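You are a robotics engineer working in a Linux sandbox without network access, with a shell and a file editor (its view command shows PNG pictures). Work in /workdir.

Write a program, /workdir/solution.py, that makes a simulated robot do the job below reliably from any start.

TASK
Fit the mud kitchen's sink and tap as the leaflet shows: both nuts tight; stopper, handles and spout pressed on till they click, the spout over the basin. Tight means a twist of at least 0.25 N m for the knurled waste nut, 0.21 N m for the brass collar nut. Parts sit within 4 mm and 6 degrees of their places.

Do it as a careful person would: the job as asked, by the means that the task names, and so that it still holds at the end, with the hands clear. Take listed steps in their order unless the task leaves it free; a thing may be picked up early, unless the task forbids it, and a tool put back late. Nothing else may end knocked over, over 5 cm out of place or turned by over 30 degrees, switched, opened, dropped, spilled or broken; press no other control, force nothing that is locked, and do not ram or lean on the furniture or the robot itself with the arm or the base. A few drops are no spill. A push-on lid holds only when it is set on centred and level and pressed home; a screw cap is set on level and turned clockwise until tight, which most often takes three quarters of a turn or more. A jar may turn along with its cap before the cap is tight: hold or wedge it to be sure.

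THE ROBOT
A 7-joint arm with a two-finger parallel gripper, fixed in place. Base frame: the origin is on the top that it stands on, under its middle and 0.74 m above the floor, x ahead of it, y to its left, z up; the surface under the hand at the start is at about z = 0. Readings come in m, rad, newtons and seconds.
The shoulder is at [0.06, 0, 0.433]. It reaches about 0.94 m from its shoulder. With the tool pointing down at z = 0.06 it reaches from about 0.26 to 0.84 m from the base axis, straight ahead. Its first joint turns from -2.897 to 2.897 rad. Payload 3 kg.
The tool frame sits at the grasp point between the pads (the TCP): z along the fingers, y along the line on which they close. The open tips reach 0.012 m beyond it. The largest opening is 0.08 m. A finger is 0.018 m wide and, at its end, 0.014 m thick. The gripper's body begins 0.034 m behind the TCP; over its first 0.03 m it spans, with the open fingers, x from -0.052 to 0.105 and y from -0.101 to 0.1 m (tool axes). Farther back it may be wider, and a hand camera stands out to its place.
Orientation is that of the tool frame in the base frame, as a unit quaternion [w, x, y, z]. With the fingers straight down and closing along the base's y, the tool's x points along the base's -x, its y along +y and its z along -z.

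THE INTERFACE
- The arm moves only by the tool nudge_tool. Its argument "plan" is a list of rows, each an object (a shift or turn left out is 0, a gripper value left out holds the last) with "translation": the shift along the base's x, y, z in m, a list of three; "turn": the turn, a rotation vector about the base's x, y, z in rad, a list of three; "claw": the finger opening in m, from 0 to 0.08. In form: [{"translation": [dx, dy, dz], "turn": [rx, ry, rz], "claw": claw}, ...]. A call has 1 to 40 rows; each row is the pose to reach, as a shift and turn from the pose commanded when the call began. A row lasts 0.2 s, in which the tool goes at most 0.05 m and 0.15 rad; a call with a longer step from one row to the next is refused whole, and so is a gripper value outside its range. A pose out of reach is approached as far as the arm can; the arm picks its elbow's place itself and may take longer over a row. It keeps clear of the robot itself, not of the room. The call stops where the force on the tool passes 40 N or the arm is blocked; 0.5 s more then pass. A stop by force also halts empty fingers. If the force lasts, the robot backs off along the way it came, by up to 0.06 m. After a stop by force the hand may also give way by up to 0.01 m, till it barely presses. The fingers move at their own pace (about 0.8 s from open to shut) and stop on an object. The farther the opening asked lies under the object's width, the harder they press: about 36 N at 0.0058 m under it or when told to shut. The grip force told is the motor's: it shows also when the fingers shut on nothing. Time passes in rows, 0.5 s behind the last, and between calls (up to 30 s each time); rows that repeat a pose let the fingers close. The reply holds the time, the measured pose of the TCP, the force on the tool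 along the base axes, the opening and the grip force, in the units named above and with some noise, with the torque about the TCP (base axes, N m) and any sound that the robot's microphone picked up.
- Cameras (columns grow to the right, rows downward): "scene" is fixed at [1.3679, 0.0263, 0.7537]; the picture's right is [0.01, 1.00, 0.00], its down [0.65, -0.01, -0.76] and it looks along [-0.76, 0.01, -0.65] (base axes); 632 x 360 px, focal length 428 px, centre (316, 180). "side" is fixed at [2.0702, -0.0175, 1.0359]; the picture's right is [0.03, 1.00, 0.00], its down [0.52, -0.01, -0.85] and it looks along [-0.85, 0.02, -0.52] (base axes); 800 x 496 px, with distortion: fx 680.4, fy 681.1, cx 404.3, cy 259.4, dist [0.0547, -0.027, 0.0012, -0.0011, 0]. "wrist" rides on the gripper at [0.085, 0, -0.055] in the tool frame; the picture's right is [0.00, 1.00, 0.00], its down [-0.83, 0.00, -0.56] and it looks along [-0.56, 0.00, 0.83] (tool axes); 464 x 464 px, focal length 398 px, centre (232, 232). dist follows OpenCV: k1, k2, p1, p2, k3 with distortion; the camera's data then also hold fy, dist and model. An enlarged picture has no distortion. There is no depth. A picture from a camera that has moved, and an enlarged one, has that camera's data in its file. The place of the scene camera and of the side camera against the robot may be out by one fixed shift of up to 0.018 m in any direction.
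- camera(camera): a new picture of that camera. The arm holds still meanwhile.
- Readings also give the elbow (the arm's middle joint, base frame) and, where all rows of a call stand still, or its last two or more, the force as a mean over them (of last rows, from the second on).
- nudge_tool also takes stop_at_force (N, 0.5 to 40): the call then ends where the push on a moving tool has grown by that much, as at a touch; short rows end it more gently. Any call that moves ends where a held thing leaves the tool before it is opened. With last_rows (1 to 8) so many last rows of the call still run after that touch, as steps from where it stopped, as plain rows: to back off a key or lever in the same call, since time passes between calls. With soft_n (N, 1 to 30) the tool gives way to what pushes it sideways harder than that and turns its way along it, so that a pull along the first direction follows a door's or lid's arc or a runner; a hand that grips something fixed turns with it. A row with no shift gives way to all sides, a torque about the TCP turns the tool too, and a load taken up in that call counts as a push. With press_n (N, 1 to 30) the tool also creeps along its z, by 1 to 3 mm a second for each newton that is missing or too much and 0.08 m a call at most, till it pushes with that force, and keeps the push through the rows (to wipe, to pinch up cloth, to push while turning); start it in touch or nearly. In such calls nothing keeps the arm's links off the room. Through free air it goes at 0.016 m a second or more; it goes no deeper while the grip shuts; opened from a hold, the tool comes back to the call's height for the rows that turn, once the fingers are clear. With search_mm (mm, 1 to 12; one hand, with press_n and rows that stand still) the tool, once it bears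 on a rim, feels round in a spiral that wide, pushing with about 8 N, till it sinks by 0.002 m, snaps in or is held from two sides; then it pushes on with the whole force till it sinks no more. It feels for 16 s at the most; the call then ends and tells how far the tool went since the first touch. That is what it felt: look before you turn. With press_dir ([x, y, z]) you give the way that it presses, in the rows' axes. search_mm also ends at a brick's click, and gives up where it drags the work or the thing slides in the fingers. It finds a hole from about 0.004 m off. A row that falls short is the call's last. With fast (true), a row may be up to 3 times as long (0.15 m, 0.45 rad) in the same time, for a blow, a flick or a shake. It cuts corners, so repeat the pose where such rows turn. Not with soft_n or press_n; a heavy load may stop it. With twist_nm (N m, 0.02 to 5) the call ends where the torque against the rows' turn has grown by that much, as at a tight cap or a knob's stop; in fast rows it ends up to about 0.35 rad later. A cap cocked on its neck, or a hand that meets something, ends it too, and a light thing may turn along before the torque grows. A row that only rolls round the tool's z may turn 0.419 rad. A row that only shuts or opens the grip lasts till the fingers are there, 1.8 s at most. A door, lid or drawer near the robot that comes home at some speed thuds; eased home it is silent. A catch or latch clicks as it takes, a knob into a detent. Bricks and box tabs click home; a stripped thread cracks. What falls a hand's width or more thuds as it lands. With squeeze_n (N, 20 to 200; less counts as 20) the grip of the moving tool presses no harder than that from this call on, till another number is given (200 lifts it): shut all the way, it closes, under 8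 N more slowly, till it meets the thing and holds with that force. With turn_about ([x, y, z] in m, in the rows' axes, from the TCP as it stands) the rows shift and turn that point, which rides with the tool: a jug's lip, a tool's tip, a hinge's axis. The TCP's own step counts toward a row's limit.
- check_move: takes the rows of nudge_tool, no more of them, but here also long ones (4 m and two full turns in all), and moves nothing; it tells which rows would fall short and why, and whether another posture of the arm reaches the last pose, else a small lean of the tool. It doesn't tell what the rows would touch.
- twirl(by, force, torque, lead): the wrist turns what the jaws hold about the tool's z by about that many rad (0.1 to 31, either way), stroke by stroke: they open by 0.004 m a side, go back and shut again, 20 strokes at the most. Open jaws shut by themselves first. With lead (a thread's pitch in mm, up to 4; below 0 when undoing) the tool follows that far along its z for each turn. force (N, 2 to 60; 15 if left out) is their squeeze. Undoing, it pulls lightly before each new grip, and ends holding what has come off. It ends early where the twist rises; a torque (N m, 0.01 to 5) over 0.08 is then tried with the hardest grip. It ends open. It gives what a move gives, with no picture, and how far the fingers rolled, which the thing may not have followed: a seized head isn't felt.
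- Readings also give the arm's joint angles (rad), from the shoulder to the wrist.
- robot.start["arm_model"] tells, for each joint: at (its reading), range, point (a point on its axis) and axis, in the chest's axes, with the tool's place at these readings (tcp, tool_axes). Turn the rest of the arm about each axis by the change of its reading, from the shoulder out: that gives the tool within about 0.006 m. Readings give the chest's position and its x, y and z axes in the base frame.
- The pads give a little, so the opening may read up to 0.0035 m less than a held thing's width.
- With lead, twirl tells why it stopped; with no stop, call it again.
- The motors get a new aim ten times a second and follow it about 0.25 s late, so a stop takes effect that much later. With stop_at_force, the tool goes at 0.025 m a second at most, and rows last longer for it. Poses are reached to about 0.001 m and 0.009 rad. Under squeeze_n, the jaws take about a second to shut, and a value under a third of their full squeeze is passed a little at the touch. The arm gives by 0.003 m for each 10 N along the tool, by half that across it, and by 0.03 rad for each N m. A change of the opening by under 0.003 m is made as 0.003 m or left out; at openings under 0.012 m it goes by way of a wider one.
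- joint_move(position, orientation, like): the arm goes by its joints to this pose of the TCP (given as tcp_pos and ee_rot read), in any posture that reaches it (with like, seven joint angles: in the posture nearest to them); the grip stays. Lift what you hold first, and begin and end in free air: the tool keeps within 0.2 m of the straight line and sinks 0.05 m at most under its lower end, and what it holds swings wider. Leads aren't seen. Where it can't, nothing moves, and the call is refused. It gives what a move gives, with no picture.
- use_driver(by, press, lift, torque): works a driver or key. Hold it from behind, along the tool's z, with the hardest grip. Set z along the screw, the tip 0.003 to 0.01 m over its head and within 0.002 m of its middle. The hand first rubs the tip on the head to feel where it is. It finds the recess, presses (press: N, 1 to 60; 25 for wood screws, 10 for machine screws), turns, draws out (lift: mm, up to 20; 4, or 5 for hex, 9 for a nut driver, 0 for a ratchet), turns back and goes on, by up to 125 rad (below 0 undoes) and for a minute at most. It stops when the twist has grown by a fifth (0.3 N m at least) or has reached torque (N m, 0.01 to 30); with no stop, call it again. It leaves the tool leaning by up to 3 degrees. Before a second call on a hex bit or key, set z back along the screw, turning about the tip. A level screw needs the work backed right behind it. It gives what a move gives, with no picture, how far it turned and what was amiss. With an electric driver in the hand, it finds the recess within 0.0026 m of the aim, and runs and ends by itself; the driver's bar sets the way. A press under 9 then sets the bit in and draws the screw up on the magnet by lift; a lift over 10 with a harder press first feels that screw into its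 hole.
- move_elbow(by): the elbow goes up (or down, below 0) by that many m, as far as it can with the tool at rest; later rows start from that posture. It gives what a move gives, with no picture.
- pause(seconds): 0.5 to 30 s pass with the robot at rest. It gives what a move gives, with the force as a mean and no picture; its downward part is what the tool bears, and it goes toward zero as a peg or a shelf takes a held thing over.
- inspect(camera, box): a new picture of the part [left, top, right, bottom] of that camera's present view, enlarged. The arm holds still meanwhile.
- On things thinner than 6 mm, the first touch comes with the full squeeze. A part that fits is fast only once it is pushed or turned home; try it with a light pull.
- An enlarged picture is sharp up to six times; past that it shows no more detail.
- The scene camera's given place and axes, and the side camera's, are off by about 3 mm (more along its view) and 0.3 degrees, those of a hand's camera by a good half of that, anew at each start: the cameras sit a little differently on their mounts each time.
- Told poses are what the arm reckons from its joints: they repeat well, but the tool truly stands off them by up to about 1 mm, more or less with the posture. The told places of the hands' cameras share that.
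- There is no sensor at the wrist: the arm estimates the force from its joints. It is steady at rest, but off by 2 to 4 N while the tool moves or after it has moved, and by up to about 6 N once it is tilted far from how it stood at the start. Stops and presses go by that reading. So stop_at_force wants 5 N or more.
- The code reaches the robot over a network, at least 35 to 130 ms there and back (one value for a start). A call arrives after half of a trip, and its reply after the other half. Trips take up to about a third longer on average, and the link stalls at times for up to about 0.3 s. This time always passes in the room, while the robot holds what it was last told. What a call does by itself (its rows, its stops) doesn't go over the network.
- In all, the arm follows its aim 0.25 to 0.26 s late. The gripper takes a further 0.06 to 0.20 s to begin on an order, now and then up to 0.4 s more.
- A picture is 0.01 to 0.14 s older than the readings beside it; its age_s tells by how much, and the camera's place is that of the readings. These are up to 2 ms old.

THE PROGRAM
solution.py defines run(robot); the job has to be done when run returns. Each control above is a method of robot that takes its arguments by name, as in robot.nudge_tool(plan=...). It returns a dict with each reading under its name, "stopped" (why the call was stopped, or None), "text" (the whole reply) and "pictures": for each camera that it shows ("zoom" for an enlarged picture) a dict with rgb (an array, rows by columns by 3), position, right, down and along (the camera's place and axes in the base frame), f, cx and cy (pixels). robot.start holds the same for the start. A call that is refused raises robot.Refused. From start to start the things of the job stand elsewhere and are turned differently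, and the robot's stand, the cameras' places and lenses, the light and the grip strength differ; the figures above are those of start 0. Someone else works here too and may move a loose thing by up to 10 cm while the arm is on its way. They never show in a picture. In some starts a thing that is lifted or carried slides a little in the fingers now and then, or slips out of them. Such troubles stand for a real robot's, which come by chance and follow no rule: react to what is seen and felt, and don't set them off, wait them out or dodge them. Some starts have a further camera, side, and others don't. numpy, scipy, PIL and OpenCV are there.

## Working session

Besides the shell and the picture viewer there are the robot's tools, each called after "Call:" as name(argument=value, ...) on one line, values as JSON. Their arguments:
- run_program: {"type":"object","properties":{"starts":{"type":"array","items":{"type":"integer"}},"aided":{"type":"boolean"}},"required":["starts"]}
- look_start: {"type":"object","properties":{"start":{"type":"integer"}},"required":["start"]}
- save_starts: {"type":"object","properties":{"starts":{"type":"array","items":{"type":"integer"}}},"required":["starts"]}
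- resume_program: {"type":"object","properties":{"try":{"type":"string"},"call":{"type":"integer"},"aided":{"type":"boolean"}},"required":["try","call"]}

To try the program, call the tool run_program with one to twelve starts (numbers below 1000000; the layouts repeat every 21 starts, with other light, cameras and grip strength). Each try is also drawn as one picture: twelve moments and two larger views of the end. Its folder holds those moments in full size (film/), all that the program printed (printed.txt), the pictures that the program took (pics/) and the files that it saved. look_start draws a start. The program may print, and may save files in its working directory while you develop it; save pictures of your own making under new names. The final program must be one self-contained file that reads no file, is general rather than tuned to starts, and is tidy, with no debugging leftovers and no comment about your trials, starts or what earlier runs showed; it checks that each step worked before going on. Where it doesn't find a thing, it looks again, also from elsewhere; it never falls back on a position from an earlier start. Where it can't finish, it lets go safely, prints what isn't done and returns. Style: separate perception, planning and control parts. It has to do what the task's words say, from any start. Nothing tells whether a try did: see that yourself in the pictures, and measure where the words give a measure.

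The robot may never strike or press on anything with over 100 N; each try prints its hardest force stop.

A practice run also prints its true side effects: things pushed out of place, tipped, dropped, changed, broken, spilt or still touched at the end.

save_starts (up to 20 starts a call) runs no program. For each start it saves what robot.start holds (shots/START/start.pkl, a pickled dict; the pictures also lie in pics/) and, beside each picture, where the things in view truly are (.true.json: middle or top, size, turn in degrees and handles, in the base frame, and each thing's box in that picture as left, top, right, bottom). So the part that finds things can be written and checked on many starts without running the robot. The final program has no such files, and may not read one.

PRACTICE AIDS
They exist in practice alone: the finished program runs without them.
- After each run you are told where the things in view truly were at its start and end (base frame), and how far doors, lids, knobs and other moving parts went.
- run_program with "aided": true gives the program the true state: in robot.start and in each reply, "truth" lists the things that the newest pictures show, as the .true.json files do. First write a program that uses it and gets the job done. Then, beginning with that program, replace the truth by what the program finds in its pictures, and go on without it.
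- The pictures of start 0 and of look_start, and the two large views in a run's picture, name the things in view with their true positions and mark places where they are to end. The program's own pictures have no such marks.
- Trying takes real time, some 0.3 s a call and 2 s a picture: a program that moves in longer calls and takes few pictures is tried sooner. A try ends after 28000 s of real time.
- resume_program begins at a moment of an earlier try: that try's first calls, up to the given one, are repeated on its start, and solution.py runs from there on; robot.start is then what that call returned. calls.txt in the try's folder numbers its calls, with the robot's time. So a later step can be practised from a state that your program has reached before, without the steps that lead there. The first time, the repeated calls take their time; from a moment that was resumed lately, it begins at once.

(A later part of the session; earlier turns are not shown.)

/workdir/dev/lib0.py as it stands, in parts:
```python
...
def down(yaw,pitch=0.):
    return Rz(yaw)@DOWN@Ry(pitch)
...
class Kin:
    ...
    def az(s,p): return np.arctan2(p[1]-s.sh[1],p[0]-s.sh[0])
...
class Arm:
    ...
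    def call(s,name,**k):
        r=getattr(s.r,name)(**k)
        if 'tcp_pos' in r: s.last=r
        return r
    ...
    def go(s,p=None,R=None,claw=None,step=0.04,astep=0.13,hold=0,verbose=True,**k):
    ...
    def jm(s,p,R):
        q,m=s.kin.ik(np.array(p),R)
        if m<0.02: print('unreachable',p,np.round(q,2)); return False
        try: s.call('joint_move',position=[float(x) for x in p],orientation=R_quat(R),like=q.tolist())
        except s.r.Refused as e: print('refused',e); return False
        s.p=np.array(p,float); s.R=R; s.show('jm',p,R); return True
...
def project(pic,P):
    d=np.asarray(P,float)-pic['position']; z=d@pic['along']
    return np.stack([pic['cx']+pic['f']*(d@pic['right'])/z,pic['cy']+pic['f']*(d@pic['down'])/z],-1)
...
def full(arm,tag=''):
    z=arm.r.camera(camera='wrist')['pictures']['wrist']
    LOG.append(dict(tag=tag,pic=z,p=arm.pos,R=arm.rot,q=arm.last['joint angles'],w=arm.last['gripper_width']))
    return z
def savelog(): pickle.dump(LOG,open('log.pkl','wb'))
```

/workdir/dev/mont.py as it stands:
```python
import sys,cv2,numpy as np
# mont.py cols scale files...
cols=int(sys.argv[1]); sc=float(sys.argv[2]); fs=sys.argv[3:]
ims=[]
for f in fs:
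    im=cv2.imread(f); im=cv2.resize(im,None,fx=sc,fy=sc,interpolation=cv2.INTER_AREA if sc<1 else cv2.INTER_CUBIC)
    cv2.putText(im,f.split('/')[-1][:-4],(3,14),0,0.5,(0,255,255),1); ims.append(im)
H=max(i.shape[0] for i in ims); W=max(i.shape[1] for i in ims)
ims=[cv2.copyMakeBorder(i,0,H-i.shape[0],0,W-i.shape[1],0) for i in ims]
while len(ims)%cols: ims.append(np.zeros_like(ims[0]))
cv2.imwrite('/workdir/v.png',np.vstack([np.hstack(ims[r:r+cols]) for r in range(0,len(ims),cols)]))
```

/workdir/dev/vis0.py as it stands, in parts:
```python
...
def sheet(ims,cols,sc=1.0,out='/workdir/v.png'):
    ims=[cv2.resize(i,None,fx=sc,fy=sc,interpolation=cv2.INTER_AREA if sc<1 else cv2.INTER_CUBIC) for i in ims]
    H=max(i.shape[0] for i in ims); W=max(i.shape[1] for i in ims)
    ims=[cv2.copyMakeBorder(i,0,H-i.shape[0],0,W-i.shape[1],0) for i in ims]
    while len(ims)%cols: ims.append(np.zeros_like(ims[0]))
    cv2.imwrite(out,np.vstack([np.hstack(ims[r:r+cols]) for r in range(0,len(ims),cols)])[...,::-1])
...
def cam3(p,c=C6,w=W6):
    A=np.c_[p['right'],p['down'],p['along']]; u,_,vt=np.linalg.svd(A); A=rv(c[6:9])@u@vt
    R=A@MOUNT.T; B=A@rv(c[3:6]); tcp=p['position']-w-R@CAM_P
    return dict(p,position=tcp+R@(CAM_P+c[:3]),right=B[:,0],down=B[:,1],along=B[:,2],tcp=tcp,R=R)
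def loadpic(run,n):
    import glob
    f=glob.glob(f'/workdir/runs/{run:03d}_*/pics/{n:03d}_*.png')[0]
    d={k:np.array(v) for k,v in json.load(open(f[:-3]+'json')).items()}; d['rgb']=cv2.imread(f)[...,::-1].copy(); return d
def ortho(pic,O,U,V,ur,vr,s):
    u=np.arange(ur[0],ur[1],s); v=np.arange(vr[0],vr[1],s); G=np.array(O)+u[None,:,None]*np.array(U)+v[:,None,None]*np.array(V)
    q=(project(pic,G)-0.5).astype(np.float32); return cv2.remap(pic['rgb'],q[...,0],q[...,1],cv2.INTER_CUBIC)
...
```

View /workdir/v.png

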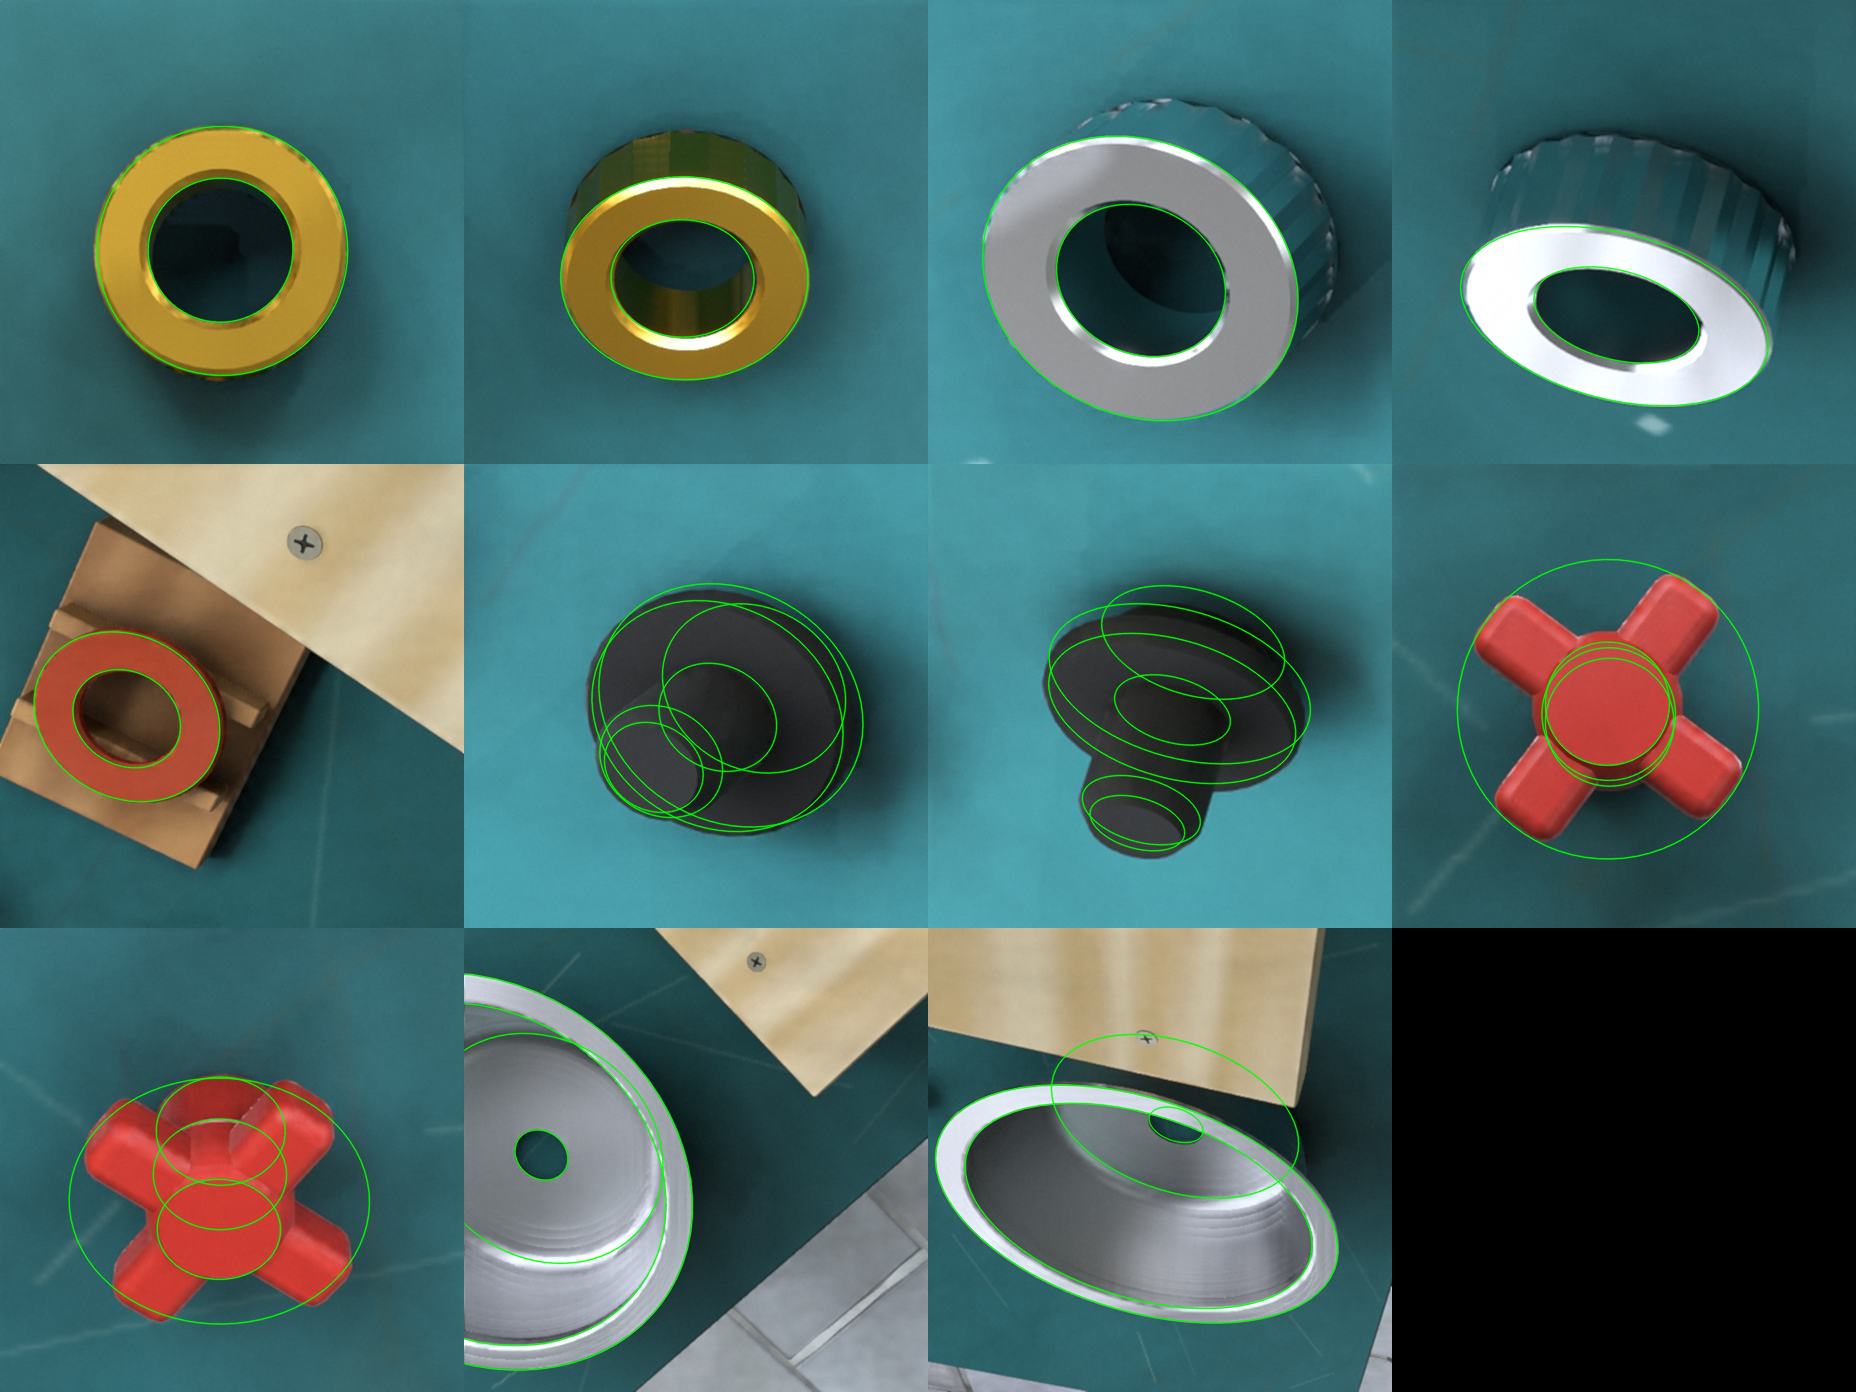

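Call:
run_program(starts=[6])

```text
start 6: the program ran to its end; ended at 35 s after 25 calls; force stops 0; side effects: none; picture: runs/006_start6/film.png
truly, at the start (base frame, m): small steel basin middle [0.474, -0.654, 0.031], turned 86.0 degrees; red waste seal middle [0.289, -0.59, 0.018], turned 98.0 degrees; black tap gasket middle [0.292, -0.055, 0.023], turned 82.0 degrees; chrome tap bridge middle [0.396, 0.01, 0.01], turned 95.0 degrees; knurled waste nut middle [0.259, -0.696, 0.009], turned 88.0 degrees; black sink stopper middle [0.333, -0.673, 0.015], turned 124.0 degrees; brass collar nut middle [0.517, -0.129, 0.007], turned 101.0 degrees; red tap handle middle [0.483, -0.052, 0.013], turned 47.0 degrees; blue tap handle middle [0.524, 0.028, 0.013], turned 120.0 degrees; swan neck spout middle [0.252, 0.01, 0.069], turned -8.0 degrees; leaflet middle [0.065, -0.417, 0.133], turned 100.0 degrees; ribbed seal rest middle [0.289, -0.59, 0.008], turned 98.0 degrees
truly, at the end (base frame, m): small steel basin middle [0.474, -0.654, 0.031], turned 86.0 degrees; red waste seal middle [0.289, -0.59, 0.018], turned 98.0 degrees; black tap gasket middle [0.292, -0.055, 0.023], turned 82.0 degrees; chrome tap bridge middle [0.396, 0.01, 0.01], turned 95.0 degrees; knurled waste nut middle [0.259, -0.696, 0.009], turned 88.0 degrees; black sink stopper middle [0.333, -0.673, 0.015], turned 124.0 degrees; brass collar nut middle [0.517, -0.129, 0.007], turned 101.0 degrees; red tap handle middle [0.483, -0.052, 0.013], turned 47.0 degrees; blue tap handle middle [0.524, 0.028, 0.013], turned 120.0 degrees; swan neck spout middle [0.252, 0.01, 0.069], turned -8.0 degrees; tap parts board middle [0.274, -0.032, 0.015], turned 82.0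 degrees
33, 0.93]']
go [ 0.5 -0.3  0.3] err [0.5 0.3 0. ] rot [0. 0. 0.] F [1.2, 2.3, 0.9] M [-0.31, 0.04, 0.17] w 0.05 0.1 q [-0.59  0.14 -0.    2.26  0.    0.74 -0.6 ] stop None ['mean force: [1.12, 2.26, 0.8]']
go [ 0.5 -0.3  0.3] err [0.5 0.3 0. ] rot [0. 0. 0.] F [1.1, 2.4, 0.7] M [-0.33, 0.02, 0.18] w 0.03 0.0 q [-0.59  0.14 -0.    2.26  0.    0.74 -0.6 ] stop None ['mean force: [1.09, 2.25, 0.82]']
go [ 0.5 -0.3  0.3] err [0.5 0.3 0. ] rot [0. 0. 0.] F [1.1, 2.4, 0.7] M [-0.33, 0.02, 0.16] w 0.0 24.1 q [-0.59  0.14 -0.    2.26  0.    0.74 -0.6 ] stop None ['mean force: [1.12, 2.28, 0.84]']
jm [ 0.55 -0.42  0.3 ] err [ 0.2 -0.1 -0.3] rot [ 0.002  0.001 -0.001] F [1.6, 1.5, -0.2] M [-0.18, 0.06, 0.07] w 0.0 24.8 q [-0.71  0.44  0.    1.82 -0.    0.89 -1.56] stop None []
go [ 0.55 -0.42  0.3 ] err [ 0.2  0.2 -0.2] rot [ 0.     0.    -0.001] F [1.5, 1.3, -0.2] M [-0.17, -0.01, 0.09] w 0.04 0.1 q [-0.71  0.43  0.    1.82 -0.    0.89 -1.56] stop None ['mean force: [1.41, 1.26, -0.25]']
327.75291674493997 157.62612434948136
jm [ 0.55 -0.42  0.3 ] err [ 0.2  0.  -0.3] rot [-0.003 -0.003  0.002] F [1.3, 1.2, 0.2] M [-0.17, 0.07, 0.17] w 0.04 0.0 q [-0.67  0.43 -0.04  1.82  0.02  0.88 -0.  ] stop None []
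go [ 0.55 -0.42  0.3 ] err [ 0.2  0.  -0.2] rot [-0.003 -0.003  0.005] F [1.4, 1.3, 0.3] M [-0.2, 0.06, 0.16] w 0.04 0.0 q [-0.68  0.43 -0.04  1.82  0.02  0.88 -0.  ] stop None ['mean force: [1.3, 1.21, 0.27]']
327.67657802119834 157.6818627620812
go [ 0.55 -0.42  0.3 ] err [ 0.1  0.  -0.2] rot [-0.003 -0.003  0.005] F [1.2, 1.2, 0.3] M [-0.18, 0.03, 0.18] w 0.0799 0.1 q [-0.68  0.43 -0.04  1.82  0.02  0.88 -0.  ] stop None ['mean force: [1.29, 1.23, 0.29]']
jm [0.4125 0.01   0.2474] err [-0.1  0.1 -0.6] rot [-0.006  0.001  0.001] F [2.4, 1.0, 1.1] M [-0.1, 0.03, -0.02] w 0.0799 0.1 q [ 0.02 -0.08  0.01  2.66  0.    0.85 -3.12] stop None []
jm [ 0.3769 -0.0952  0.2835] err [-0.2 -0.3  0.4] rot [-0.001  0.001 -0.004] F [2.0, 2.4, 0.6] M [-0.44, 0.01, 0.18] w 0.0799 0.1 q [-0.31 -0.3  -0.01  2.79  0.09  0.84 -2.83] stop None []
unreachable [0.252    0.110625 0.286844] [ 0.52 -0.96  0.    3.24  0.    0.86  2.09]
unreachable [ 0.252    -0.090625  0.286844] [-0.44 -1.03  0.    3.27 -0.    0.91 -2.01]
jm [0.292  0.01   0.3356] err [ 0.4 -0.1 -0.7] rot [0.001 0.003 0.002] F [2.3, -0.5, 0.6] M [0.03, -0.19, -0.02] w 0.0799 0.0 q [ 0.02 -0.44  0.    2.76  0.02  1.43  0.02] stop None []
unreachable [0.27496221 0.01       0.27816797] [ 0.06 -1.61  0.    3.53 -0.02  0.93 -3.07]
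```

```bash
cd /workdir; python3 dev/mont.py 4 0.9 $(ls runs/006_start6/pics/*.png | grep -v /000)
```

```text
(no output)
```

View /workdir/v.png

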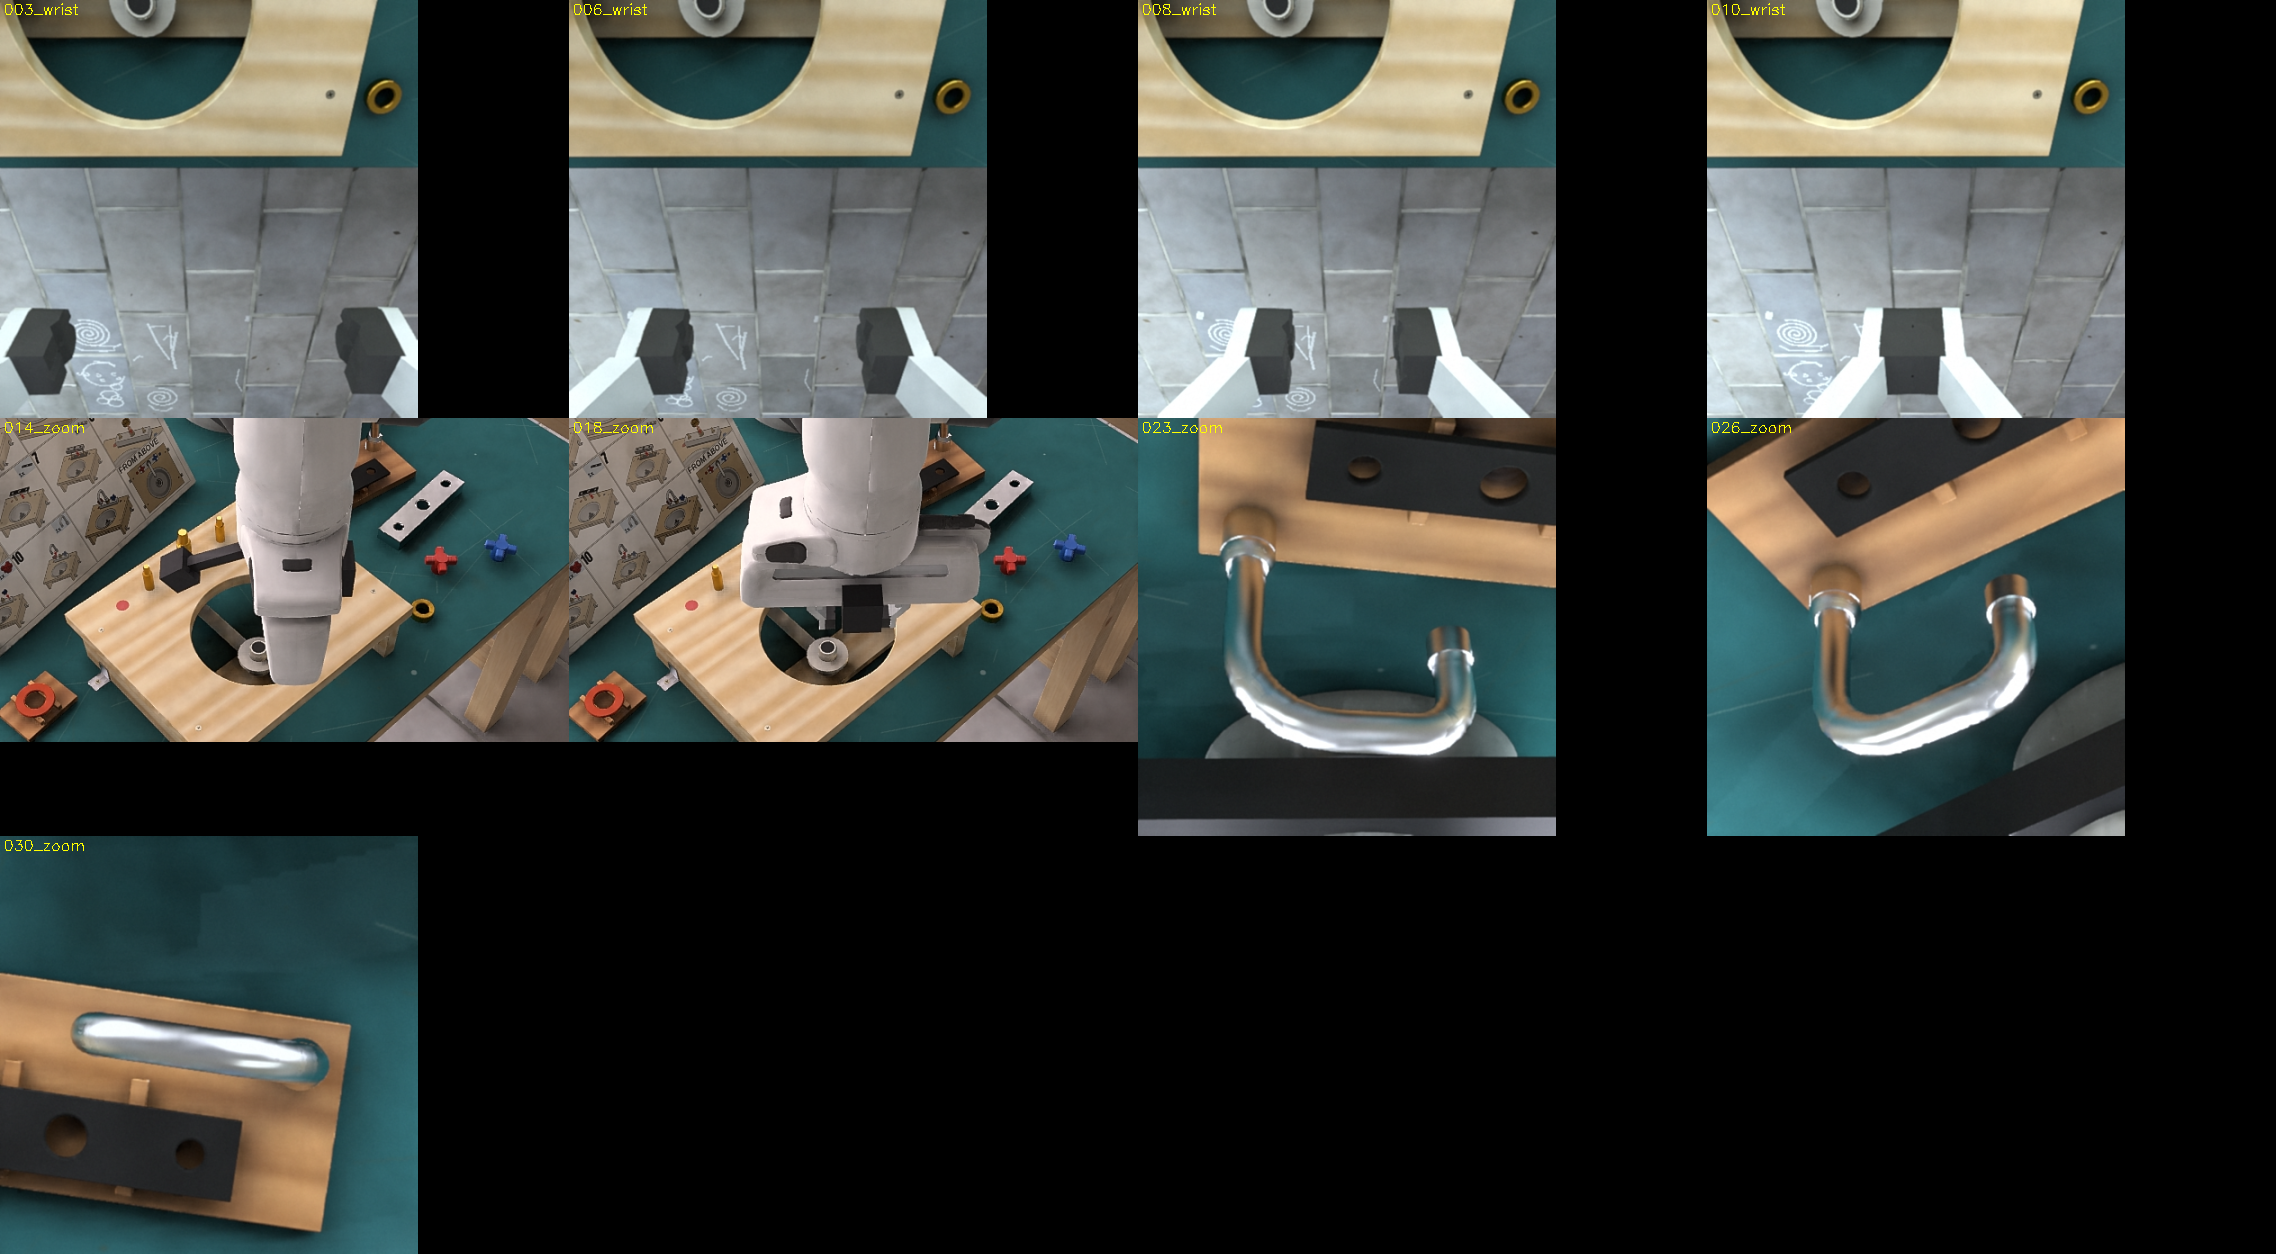

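```bash
cd /workdir/dev; cat > m5.py <<'E'
from vis0 import *
np.set_printoptions(precision=2,suppress=True,linewidth=170)
a=np.radians(82); U=np.array([np.cos(a),np.sin(a),0]); N=np.array([-U[1],U[0],0]); Z=np.array([0,0,1.])
B=np.array([.274,-.032,0]); ims=[]
def grid(im,ur,vr,s):
    im=im.copy()
    for u in np.arange(np.ceil(ur[0]*100),ur[1]*100):
        x=int((u/100-ur[0])/s); im[:,x]=im[:,x]*0.6+np.array([100,100,0]); cv2.putText(im,str(int(u)),(x,12),0,.4,(255,255,0))
    for v in np.arange(np.ceil(vr[0]*100),vr[1]*100):
        y=int((v/100-vr[0])/s); im[y]=im[y]*0.6+np.array([100,100,0]); cv2.putText(im,str(int(v)),(0,y),0,.4,(255,255,0))
    return im
for n in (23,26):
    p=cam3(loadpic(6,n)); ur,vr=(-.03,.11),(-.14,0)
    ims.append(grid(ortho(p,B+N*.028,U,-Z,ur,vr,.0002),ur,vr,.0002))
p=cam3(loadpic(6,30)); ur,vr=(-.03,.11),(-.07,.07)
ims.append(grid(ortho(p,B+Z*.12,U,-N,ur,vr,.0002),ur,vr,.0002))
p=cam3(loadpic(4,31)); ur,vr=(-.12,.12),(-.07,.07)
ims.append(grid(ortho(p,B+Z*.01,U,-N,ur,vr,.00035),ur,vr,.00035))
sheet(ims,2,1)
E
python3 m5.py
```

```text
(no output)
```

View /workdir/v.png

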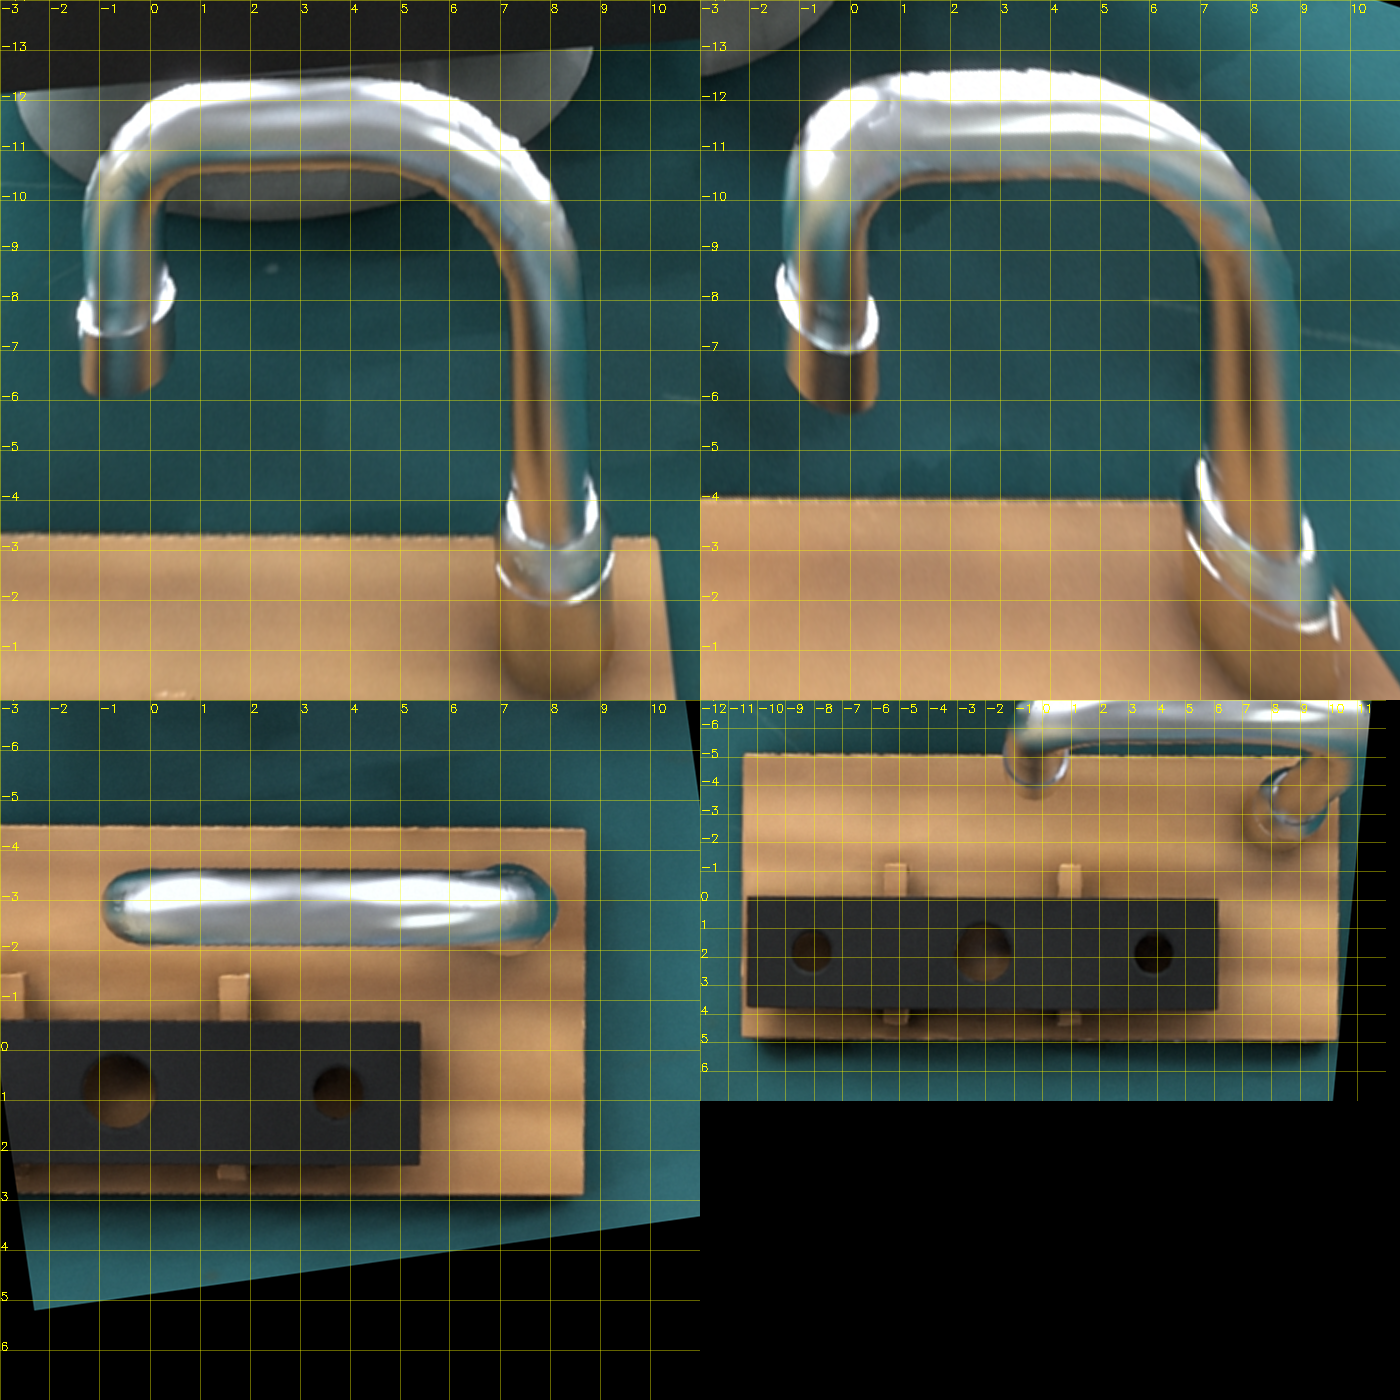

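```bash
cd /workdir/dev; cat > lib1.py <<'E'
def mk(robot,n=6):
    a=Arm(robot); s=pickle.load(open(f'/workdir/shots/{n}/start.pkl','rb')); a.kin=Kin(s); a.s0=s; return a
def watch(a,P,half,cam='scene'):
    sc=a.s0['pictures'][cam]; u,v=project(sc,P); h=half*sc['f']/((np.array(P)-sc['position'])@sc['along'])
    H,W=sc['rgb'].shape[:2]
    a.r.inspect(camera=cam,box=[int(max(0,u-h*W/H)),int(max(0,v-h)),int(min(W,u+h*W/H)),int(min(H,v+h))])
def truth(r,name):
    for t in r.get('truth',[]):
        if name in t['name']: print('   truth',t['name'],t['centre'],t['yaw'],t['tilt'],t['foot_top_z'])
def tr(a,name):
    r=a.r.camera(camera='scene'); truth(r,name)
DR=np.array([0.4324,-0.3503,0]); MID=np.array([0.2977,-0.3504,0]); Z=np.array([0,0,1.])
def unit(a): return np.array([np.cos(a),np.sin(a),0])
E
cat > e1.py <<'E'
def run(robot):
    a=mk(robot)
    B=np.array([.474,-.6535,0]); az=a.kin.az(B); g=B-unit(az)*0.084
    R=down(az+np.pi/2)
    a.jm(g+Z*0.2,R); a.go(g+Z*0.09,claw=0.04); a.go(g+Z*(0.061+0.012-0.008),step=0.01,hold=1)
    full(a,'pre'); 
    a.go(claw=0.0,hold=5); watch(a,g+Z*0.06,0.08)
    a.go(g+Z*0.09,step=0.01,hold=3); tr(a,'basin'); watch(a,g+Z*0.08,0.12,'side')
    a.go(g+Z*0.2,step=0.02,hold=3); tr(a,'basin'); full(a,'held')
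    r=a.call('pause',seconds=5); tr(a,'basin')
    savelog()
E
cat lib0.py lib1.py e1.py > ../solution.py
```

```text
(no output)
```

Call:
run_program(starts=[6], aided=true)

```text
start 6: the program ran to its end; ended at 17 s after 14 calls; force stops 0; side effects: none; picture: runs/007_start6/film.png
truly, at the start (base frame, m): small steel basin middle [0.474, -0.654, 0.031], turned 86.0 degrees; red waste seal middle [0.289, -0.59, 0.018], turned 98.0 degrees; black tap gasket middle [0.292, -0.055, 0.023], turned 82.0 degrees; chrome tap bridge middle [0.396, 0.01, 0.01], turned 95.0 degrees; knurled waste nut middle [0.259, -0.696, 0.009], turned 88.0 degrees; black sink stopper middle [0.333, -0.673, 0.015], turned 124.0 degrees; brass collar nut middle [0.517, -0.129, 0.007], turned 101.0 degrees; red tap handle middle [0.483, -0.052, 0.013], turned 47.0 degrees; blue tap handle middle [0.524, 0.028, 0.013], turned 120.0 degrees; swan neck spout middle [0.252, 0.01, 0.069], turned -8.0 degrees; leaflet middle [0.065, -0.417, 0.133], turned 100.0 degrees; ribbed seal rest middle [0.289, -0.59, 0.008], turned 98.0 degrees
truly, at the end (base frame, m): small steel basin middle [0.472, -0.723, 0.031], turned 85.0 degrees; red waste seal middle [0.289, -0.59, 0.018], turned 98.0 degrees; black tap gasket middle [0.292, -0.055, 0.023], turned 82.0 degrees; chrome tap bridge middle [0.396, 0.01, 0.01], turned 95.0 degrees; knurled waste nut middle [0.259, -0.696, 0.009], turned 88.0 degrees; black sink stopper middle [0.333, -0.673, 0.015], turned 124.0 degrees; brass collar nut middle [0.517, -0.129, 0.007], turned 101.0 degrees; red tap handle middle [0.483, -0.052, 0.013], turned 47.0 degrees; blue tap handle middle [0.524, 0.028, 0.013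], turned 120.0 degrees; swan neck spout middle [0.252, 0.01, 0.069], turned -8.0 degrees; ribbed seal rest middle [0.289, -0.59, 0.008], turned 98.0 degrees; leaflet middle [0.065, -0.417, 0.133], turned 100.0 degrees
jm [ 0.429  -0.5825  0.2   ] err [-0.  -0.4  0.1] rot [-0.002 -0.001  0.005] F [1.6, 1.5, 0.8] M [-0.19, 0.09, 0.02] w 0.0799 0.0 q [-1.02  0.72  0.02  1.63 -0.01  0.79 -1.57] stop None []
go [ 0.429  -0.5825  0.09  ] err [-0.5  0.7 -0.3] rot [-0.002 -0.001  0.003] F [1.5, 0.9, 0.2] M [-0.15, 0.03, -0.02] w 0.04 0.1 q [-1.02  0.94  0.01  1.56 -0.02  0.64 -1.56] stop None []
go [ 0.429  -0.5825  0.065 ] err [0.2 0.  0.3] rot [-0.002 -0.001  0.005] F [1.4, 1.9, 1.1] M [-0.34, 0.06, 0.05] w 0.04 0.1 q [-1.02  1.    0.01  1.52 -0.02  0.62 -1.56] stop None []
go [ 0.429  -0.5825  0.065 ] err [0.2 0.  0.3] rot [-0.002 -0.001  0.005] F [1.5, 1.8, 1.1] M [-0.34, 0.06, 0.03] w 0.0 24.5 q [-1.02  1.    0.01  1.52 -0.02  0.62 -1.56] stop None ['mean force: [1.44, 1.85, 1.13]']
go [ 0.429  -0.5825  0.09  ] err [-0.   0.  -0.8] rot [-0.002 -0.001  0.003] F [2.0, 1.2, -0.4] M [-0.26, 0.08, 0.01] w 0.0 24.3 q [-1.02  0.94  0.01  1.56 -0.02  0.65 -1.56] stop None ['mean force: [1.97, 1.21, -0.34]']
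   truth small steel basin [0.472, -0.723, 0.031] 85.0 0 [0.0, 0.061]
go [ 0.429  -0.5825  0.2   ] err [-0.1  0.4  0.2] rot [-0.002 -0.001  0.003] F [2.2, -0.3, 0.1] M [0.06, 0.11, 0.1] w 0.0 24.5 q [-1.02  0.71  0.02  1.63 -0.02  0.79 -1.56] stop None ['mean force: [2.1, -0.13, 0.21]']
   truth small steel basin [0.472, -0.723, 0.031] 85.0 0 [0.0, 0.061]
   truth small steel basin [0.472, -0.723, 0.031] 85.0 0 [0.0, 0.061]
```

```bash
cd /workdir; cat runs/007_start6/calls.txt; python3 dev/mont.py 4 0.7 $(ls runs/007_start6/film/*.png | head -7) $(ls runs/007_start6/pics/*wrist.png | grep -v /000 | head -1)
```

```text
1 2.3 s joint_move
2 3.6 s nudge_tool
3 5.0 s nudge_tool
4 5.0 s camera
5 7.2 s nudge_tool
6 7.3 s inspect
7 9.0 s nudge_tool
8 9.1 s camera
9 9.1 s inspect
10 11.5 s nudge_tool
11 11.6 s camera
12 11.6 s camera
13 17.2 s pause
14 17.2 s camera
```

View /workdir/v.png

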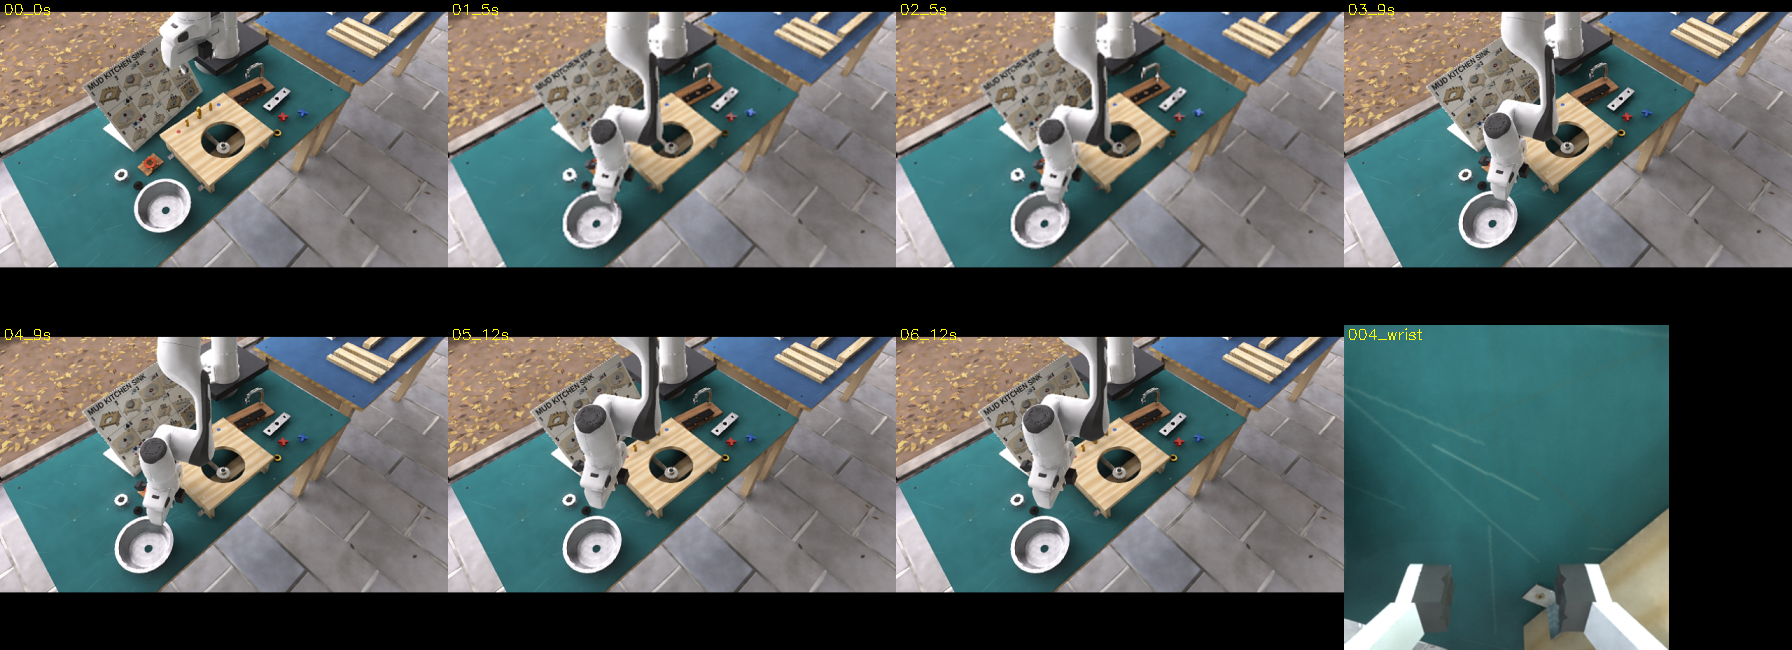

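```bash
cd /workdir/dev; cat >> lib1.py <<'E'
def where(a,name):
    for cam in ('scene','side','wrist'):
        for t in a.r.camera(camera=cam).get('truth',[]):
            if name in t['name']: return np.array([*t['centre'][:2],0]),np.radians(t['yaw'])
E
cat > e1.py <<'E'
def run(robot):
    a=mk(robot)
    B=np.array([.474,-.6535,0])
    for i in range(2):
        az=a.kin.az(B); g=B-unit(az)*0.084
        R=down(az+np.pi/2)
        a.jm(g+Z*0.2,R); a.go(g+Z*0.09,claw=0.04); B,_=where(a,'basin'); print(B)
    a.go(g+Z*(0.061+0.012-0.008),step=0.01,hold=1)
    full(a,'pre'); 
    a.go(claw=0.0,hold=5); watch(a,g+Z*0.06,0.08)
    a.go(g+Z*0.09,step=0.01,hold=3); tr(a,'basin'); watch(a,g+Z*0.08,0.12,'side')
    a.go(g+Z*0.2,step=0.02,hold=3); tr(a,'basin'); full(a,'held')
    r=a.call('pause',seconds=5); tr(a,'basin')
    savelog()
E
cat lib0.py lib1.py e1.py > ../solution.py
```

```text
(no output)
```

Call:
run_program(starts=[6], aided=true)

```text
start 6: the program ran to its end; ended at 19 s after 18 calls; force stops 0; side effects: none; picture: runs/008_start6/film.png
truly, at the start (base frame, m): small steel basin middle [0.474, -0.654, 0.031], turned 86.0 degrees; red waste seal middle [0.289, -0.59, 0.018], turned 98.0 degrees; black tap gasket middle [0.292, -0.055, 0.023], turned 82.0 degrees; chrome tap bridge middle [0.396, 0.01, 0.01], turned 95.0 degrees; knurled waste nut middle [0.259, -0.696, 0.009], turned 88.0 degrees; black sink stopper middle [0.333, -0.673, 0.015], turned 124.0 degrees; brass collar nut middle [0.517, -0.129, 0.007], turned 101.0 degrees; red tap handle middle [0.483, -0.052, 0.013], turned 47.0 degrees; blue tap handle middle [0.524, 0.028, 0.013], turned 120.0 degrees; swan neck spout middle [0.252, 0.01, 0.069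], turned -8.0 degrees; leaflet middle [0.065, -0.417, 0.133], turned 100.0 degrees; ribbed seal rest middle [0.289, -0.59, 0.008], turned 98.0 degrees
truly, at the end (base frame, m): small steel basin middle [0.477, -0.632, 0.031], turned 84.0 degrees; red waste seal middle [0.289, -0.59, 0.018], turned 98.0 degrees; black tap gasket middle [0.292, -0.055, 0.023], turned 82.0 degrees; chrome tap bridge middle [0.396, 0.01, 0.01], turned 95.0 degrees; knurled waste nut middle [0.259, -0.696, 0.009], turned 88.0 degrees; black sink stopper middle [0.333, -0.673, 0.015], turned 124.0 degrees; brass collar nut middle [0.517, -0.129, 0.007], turned 101.0 degrees; red tap handle middle [0.483, -0.052, 0.013], turned 47.0 degrees; blue tap handle middle [0.524, 0.028, 0.013], turned 120.0 degrees; swan neck spout middle [0.252, 0.01, 0.069], turned -8.0 degrees; ribbed seal rest middle [0.289, -0.59, 0.008], turned 98.0 degrees; leaflet middle [0.065, -0.417, 0.133], turned 100.0 degrees
jm [ 0.429  -0.5825  0.2   ] err [-0.  -0.4  0.1] rot [-0.002 -0.001  0.005] F [1.6, 1.5, 0.8] M [-0.19, 0.09, 0.02] w 0.0799 0.0 q [-1.02  0.72  0.02  1.63 -0.01  0.79 -1.57] stop None []
go [ 0.429  -0.5825  0.09  ] err [-0.5  0.7 -0.3] rot [-0.002 -0.001  0.003] F [1.5, 0.9, 0.2] M [-0.15, 0.03, -0.02] w 0.04 0.1 q [-1.02  0.94  0.01  1.56 -0.02  0.64 -1.56] stop None []
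[ 0.474 -0.654  0.   ]
jm [ 0.4291 -0.583   0.2   ] err [ 0.2  0.1 -0.2] rot [-0.002 -0.001  0.005] F [1.5, 2.2, -0.4] M [-0.36, 0.02, 0.08] w 0.04 0.1 q [-1.02  0.72  0.02  1.63 -0.02  0.79 -1.57] stop None []
go [ 0.4291 -0.583   0.09  ] err [ 0.2 -1.1  0.6] rot [-0.004 -0.001  0.005] F [0.9, 1.0, 1.6] M [-0.12, -0.01, 0.01] w 0.04 0.1 q [-1.02  0.94  0.01  1.55 -0.02  0.65 -1.56] stop None []
[ 0.474 -0.654  0.   ]
go [ 0.4291 -0.583   0.065 ] err [0.2 0.1 0.3] rot [-0.002 -0.001  0.005] F [0.9, 1.3, 0.0] M [-0.22, 0.07, 0.14] w 0.04 0.0 q [-1.02  1.    0.01  1.52 -0.02  0.62 -1.56] stop None []
go [ 0.4291 -0.583   0.065 ] err [ 0.3 -0.4  0.8] rot [-0.008 -0.002  0.003] F [2.1, 1.0, 1.8] M [-0.55, 0.1, 0.14] w 0.0148 31.3 q [-1.02  1.    0.01  1.52 -0.02  0.61 -1.56] stop None ['mean force: [1.85, 1.09, 1.22]']
go [ 0.4291 -0.583   0.09  ] err [ 0.4 -0.1 -0.5] rot [-0.002 -0.001  0.003] F [1.9, 0.4, -0.8] M [0.02, 0.18, -0.01] w 0.0133 31.1 q [-1.02  0.94  0.02  1.55 -0.02  0.65 -1.56] stop None ['mean force: [1.92, 0.25, -0.78]']
   truth small steel basin [0.473, -0.646, 0.04] 88.0 9 [-0.011, 0.091]
go [ 0.4291 -0.583   0.2   ] err [  0.1   0.2 -35.1] rot [-0.002 -0.001  0.003] F [1.1, 0.5, -0.1] M [-0.15, -0.08, 0.0] w 0.0 23.8 q [-1.02  0.78  0.02  1.62 -0.02  0.74 -1.56] stop stopped in row 5: the held thing left the tool; the commanded pose is now the measured one ['stopped in row 5: the held thing left the tool; the commanded pose is now the measured one']
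   truth small steel basin [0.477, -0.632, 0.031] 84.0 0 [0.0, 0.061]
   truth small steel basin [0.477, -0.632, 0.031] 84.0 0 [0.0, 0.061]
```

```bash
cd /workdir; python3 dev/mont.py 3 1 $(ls runs/008_start6/pics/*wrist.png | grep -v /000 | head -1) $(ls runs/008_start6/pics/*zoom.png)
```

```text
(no output)
```

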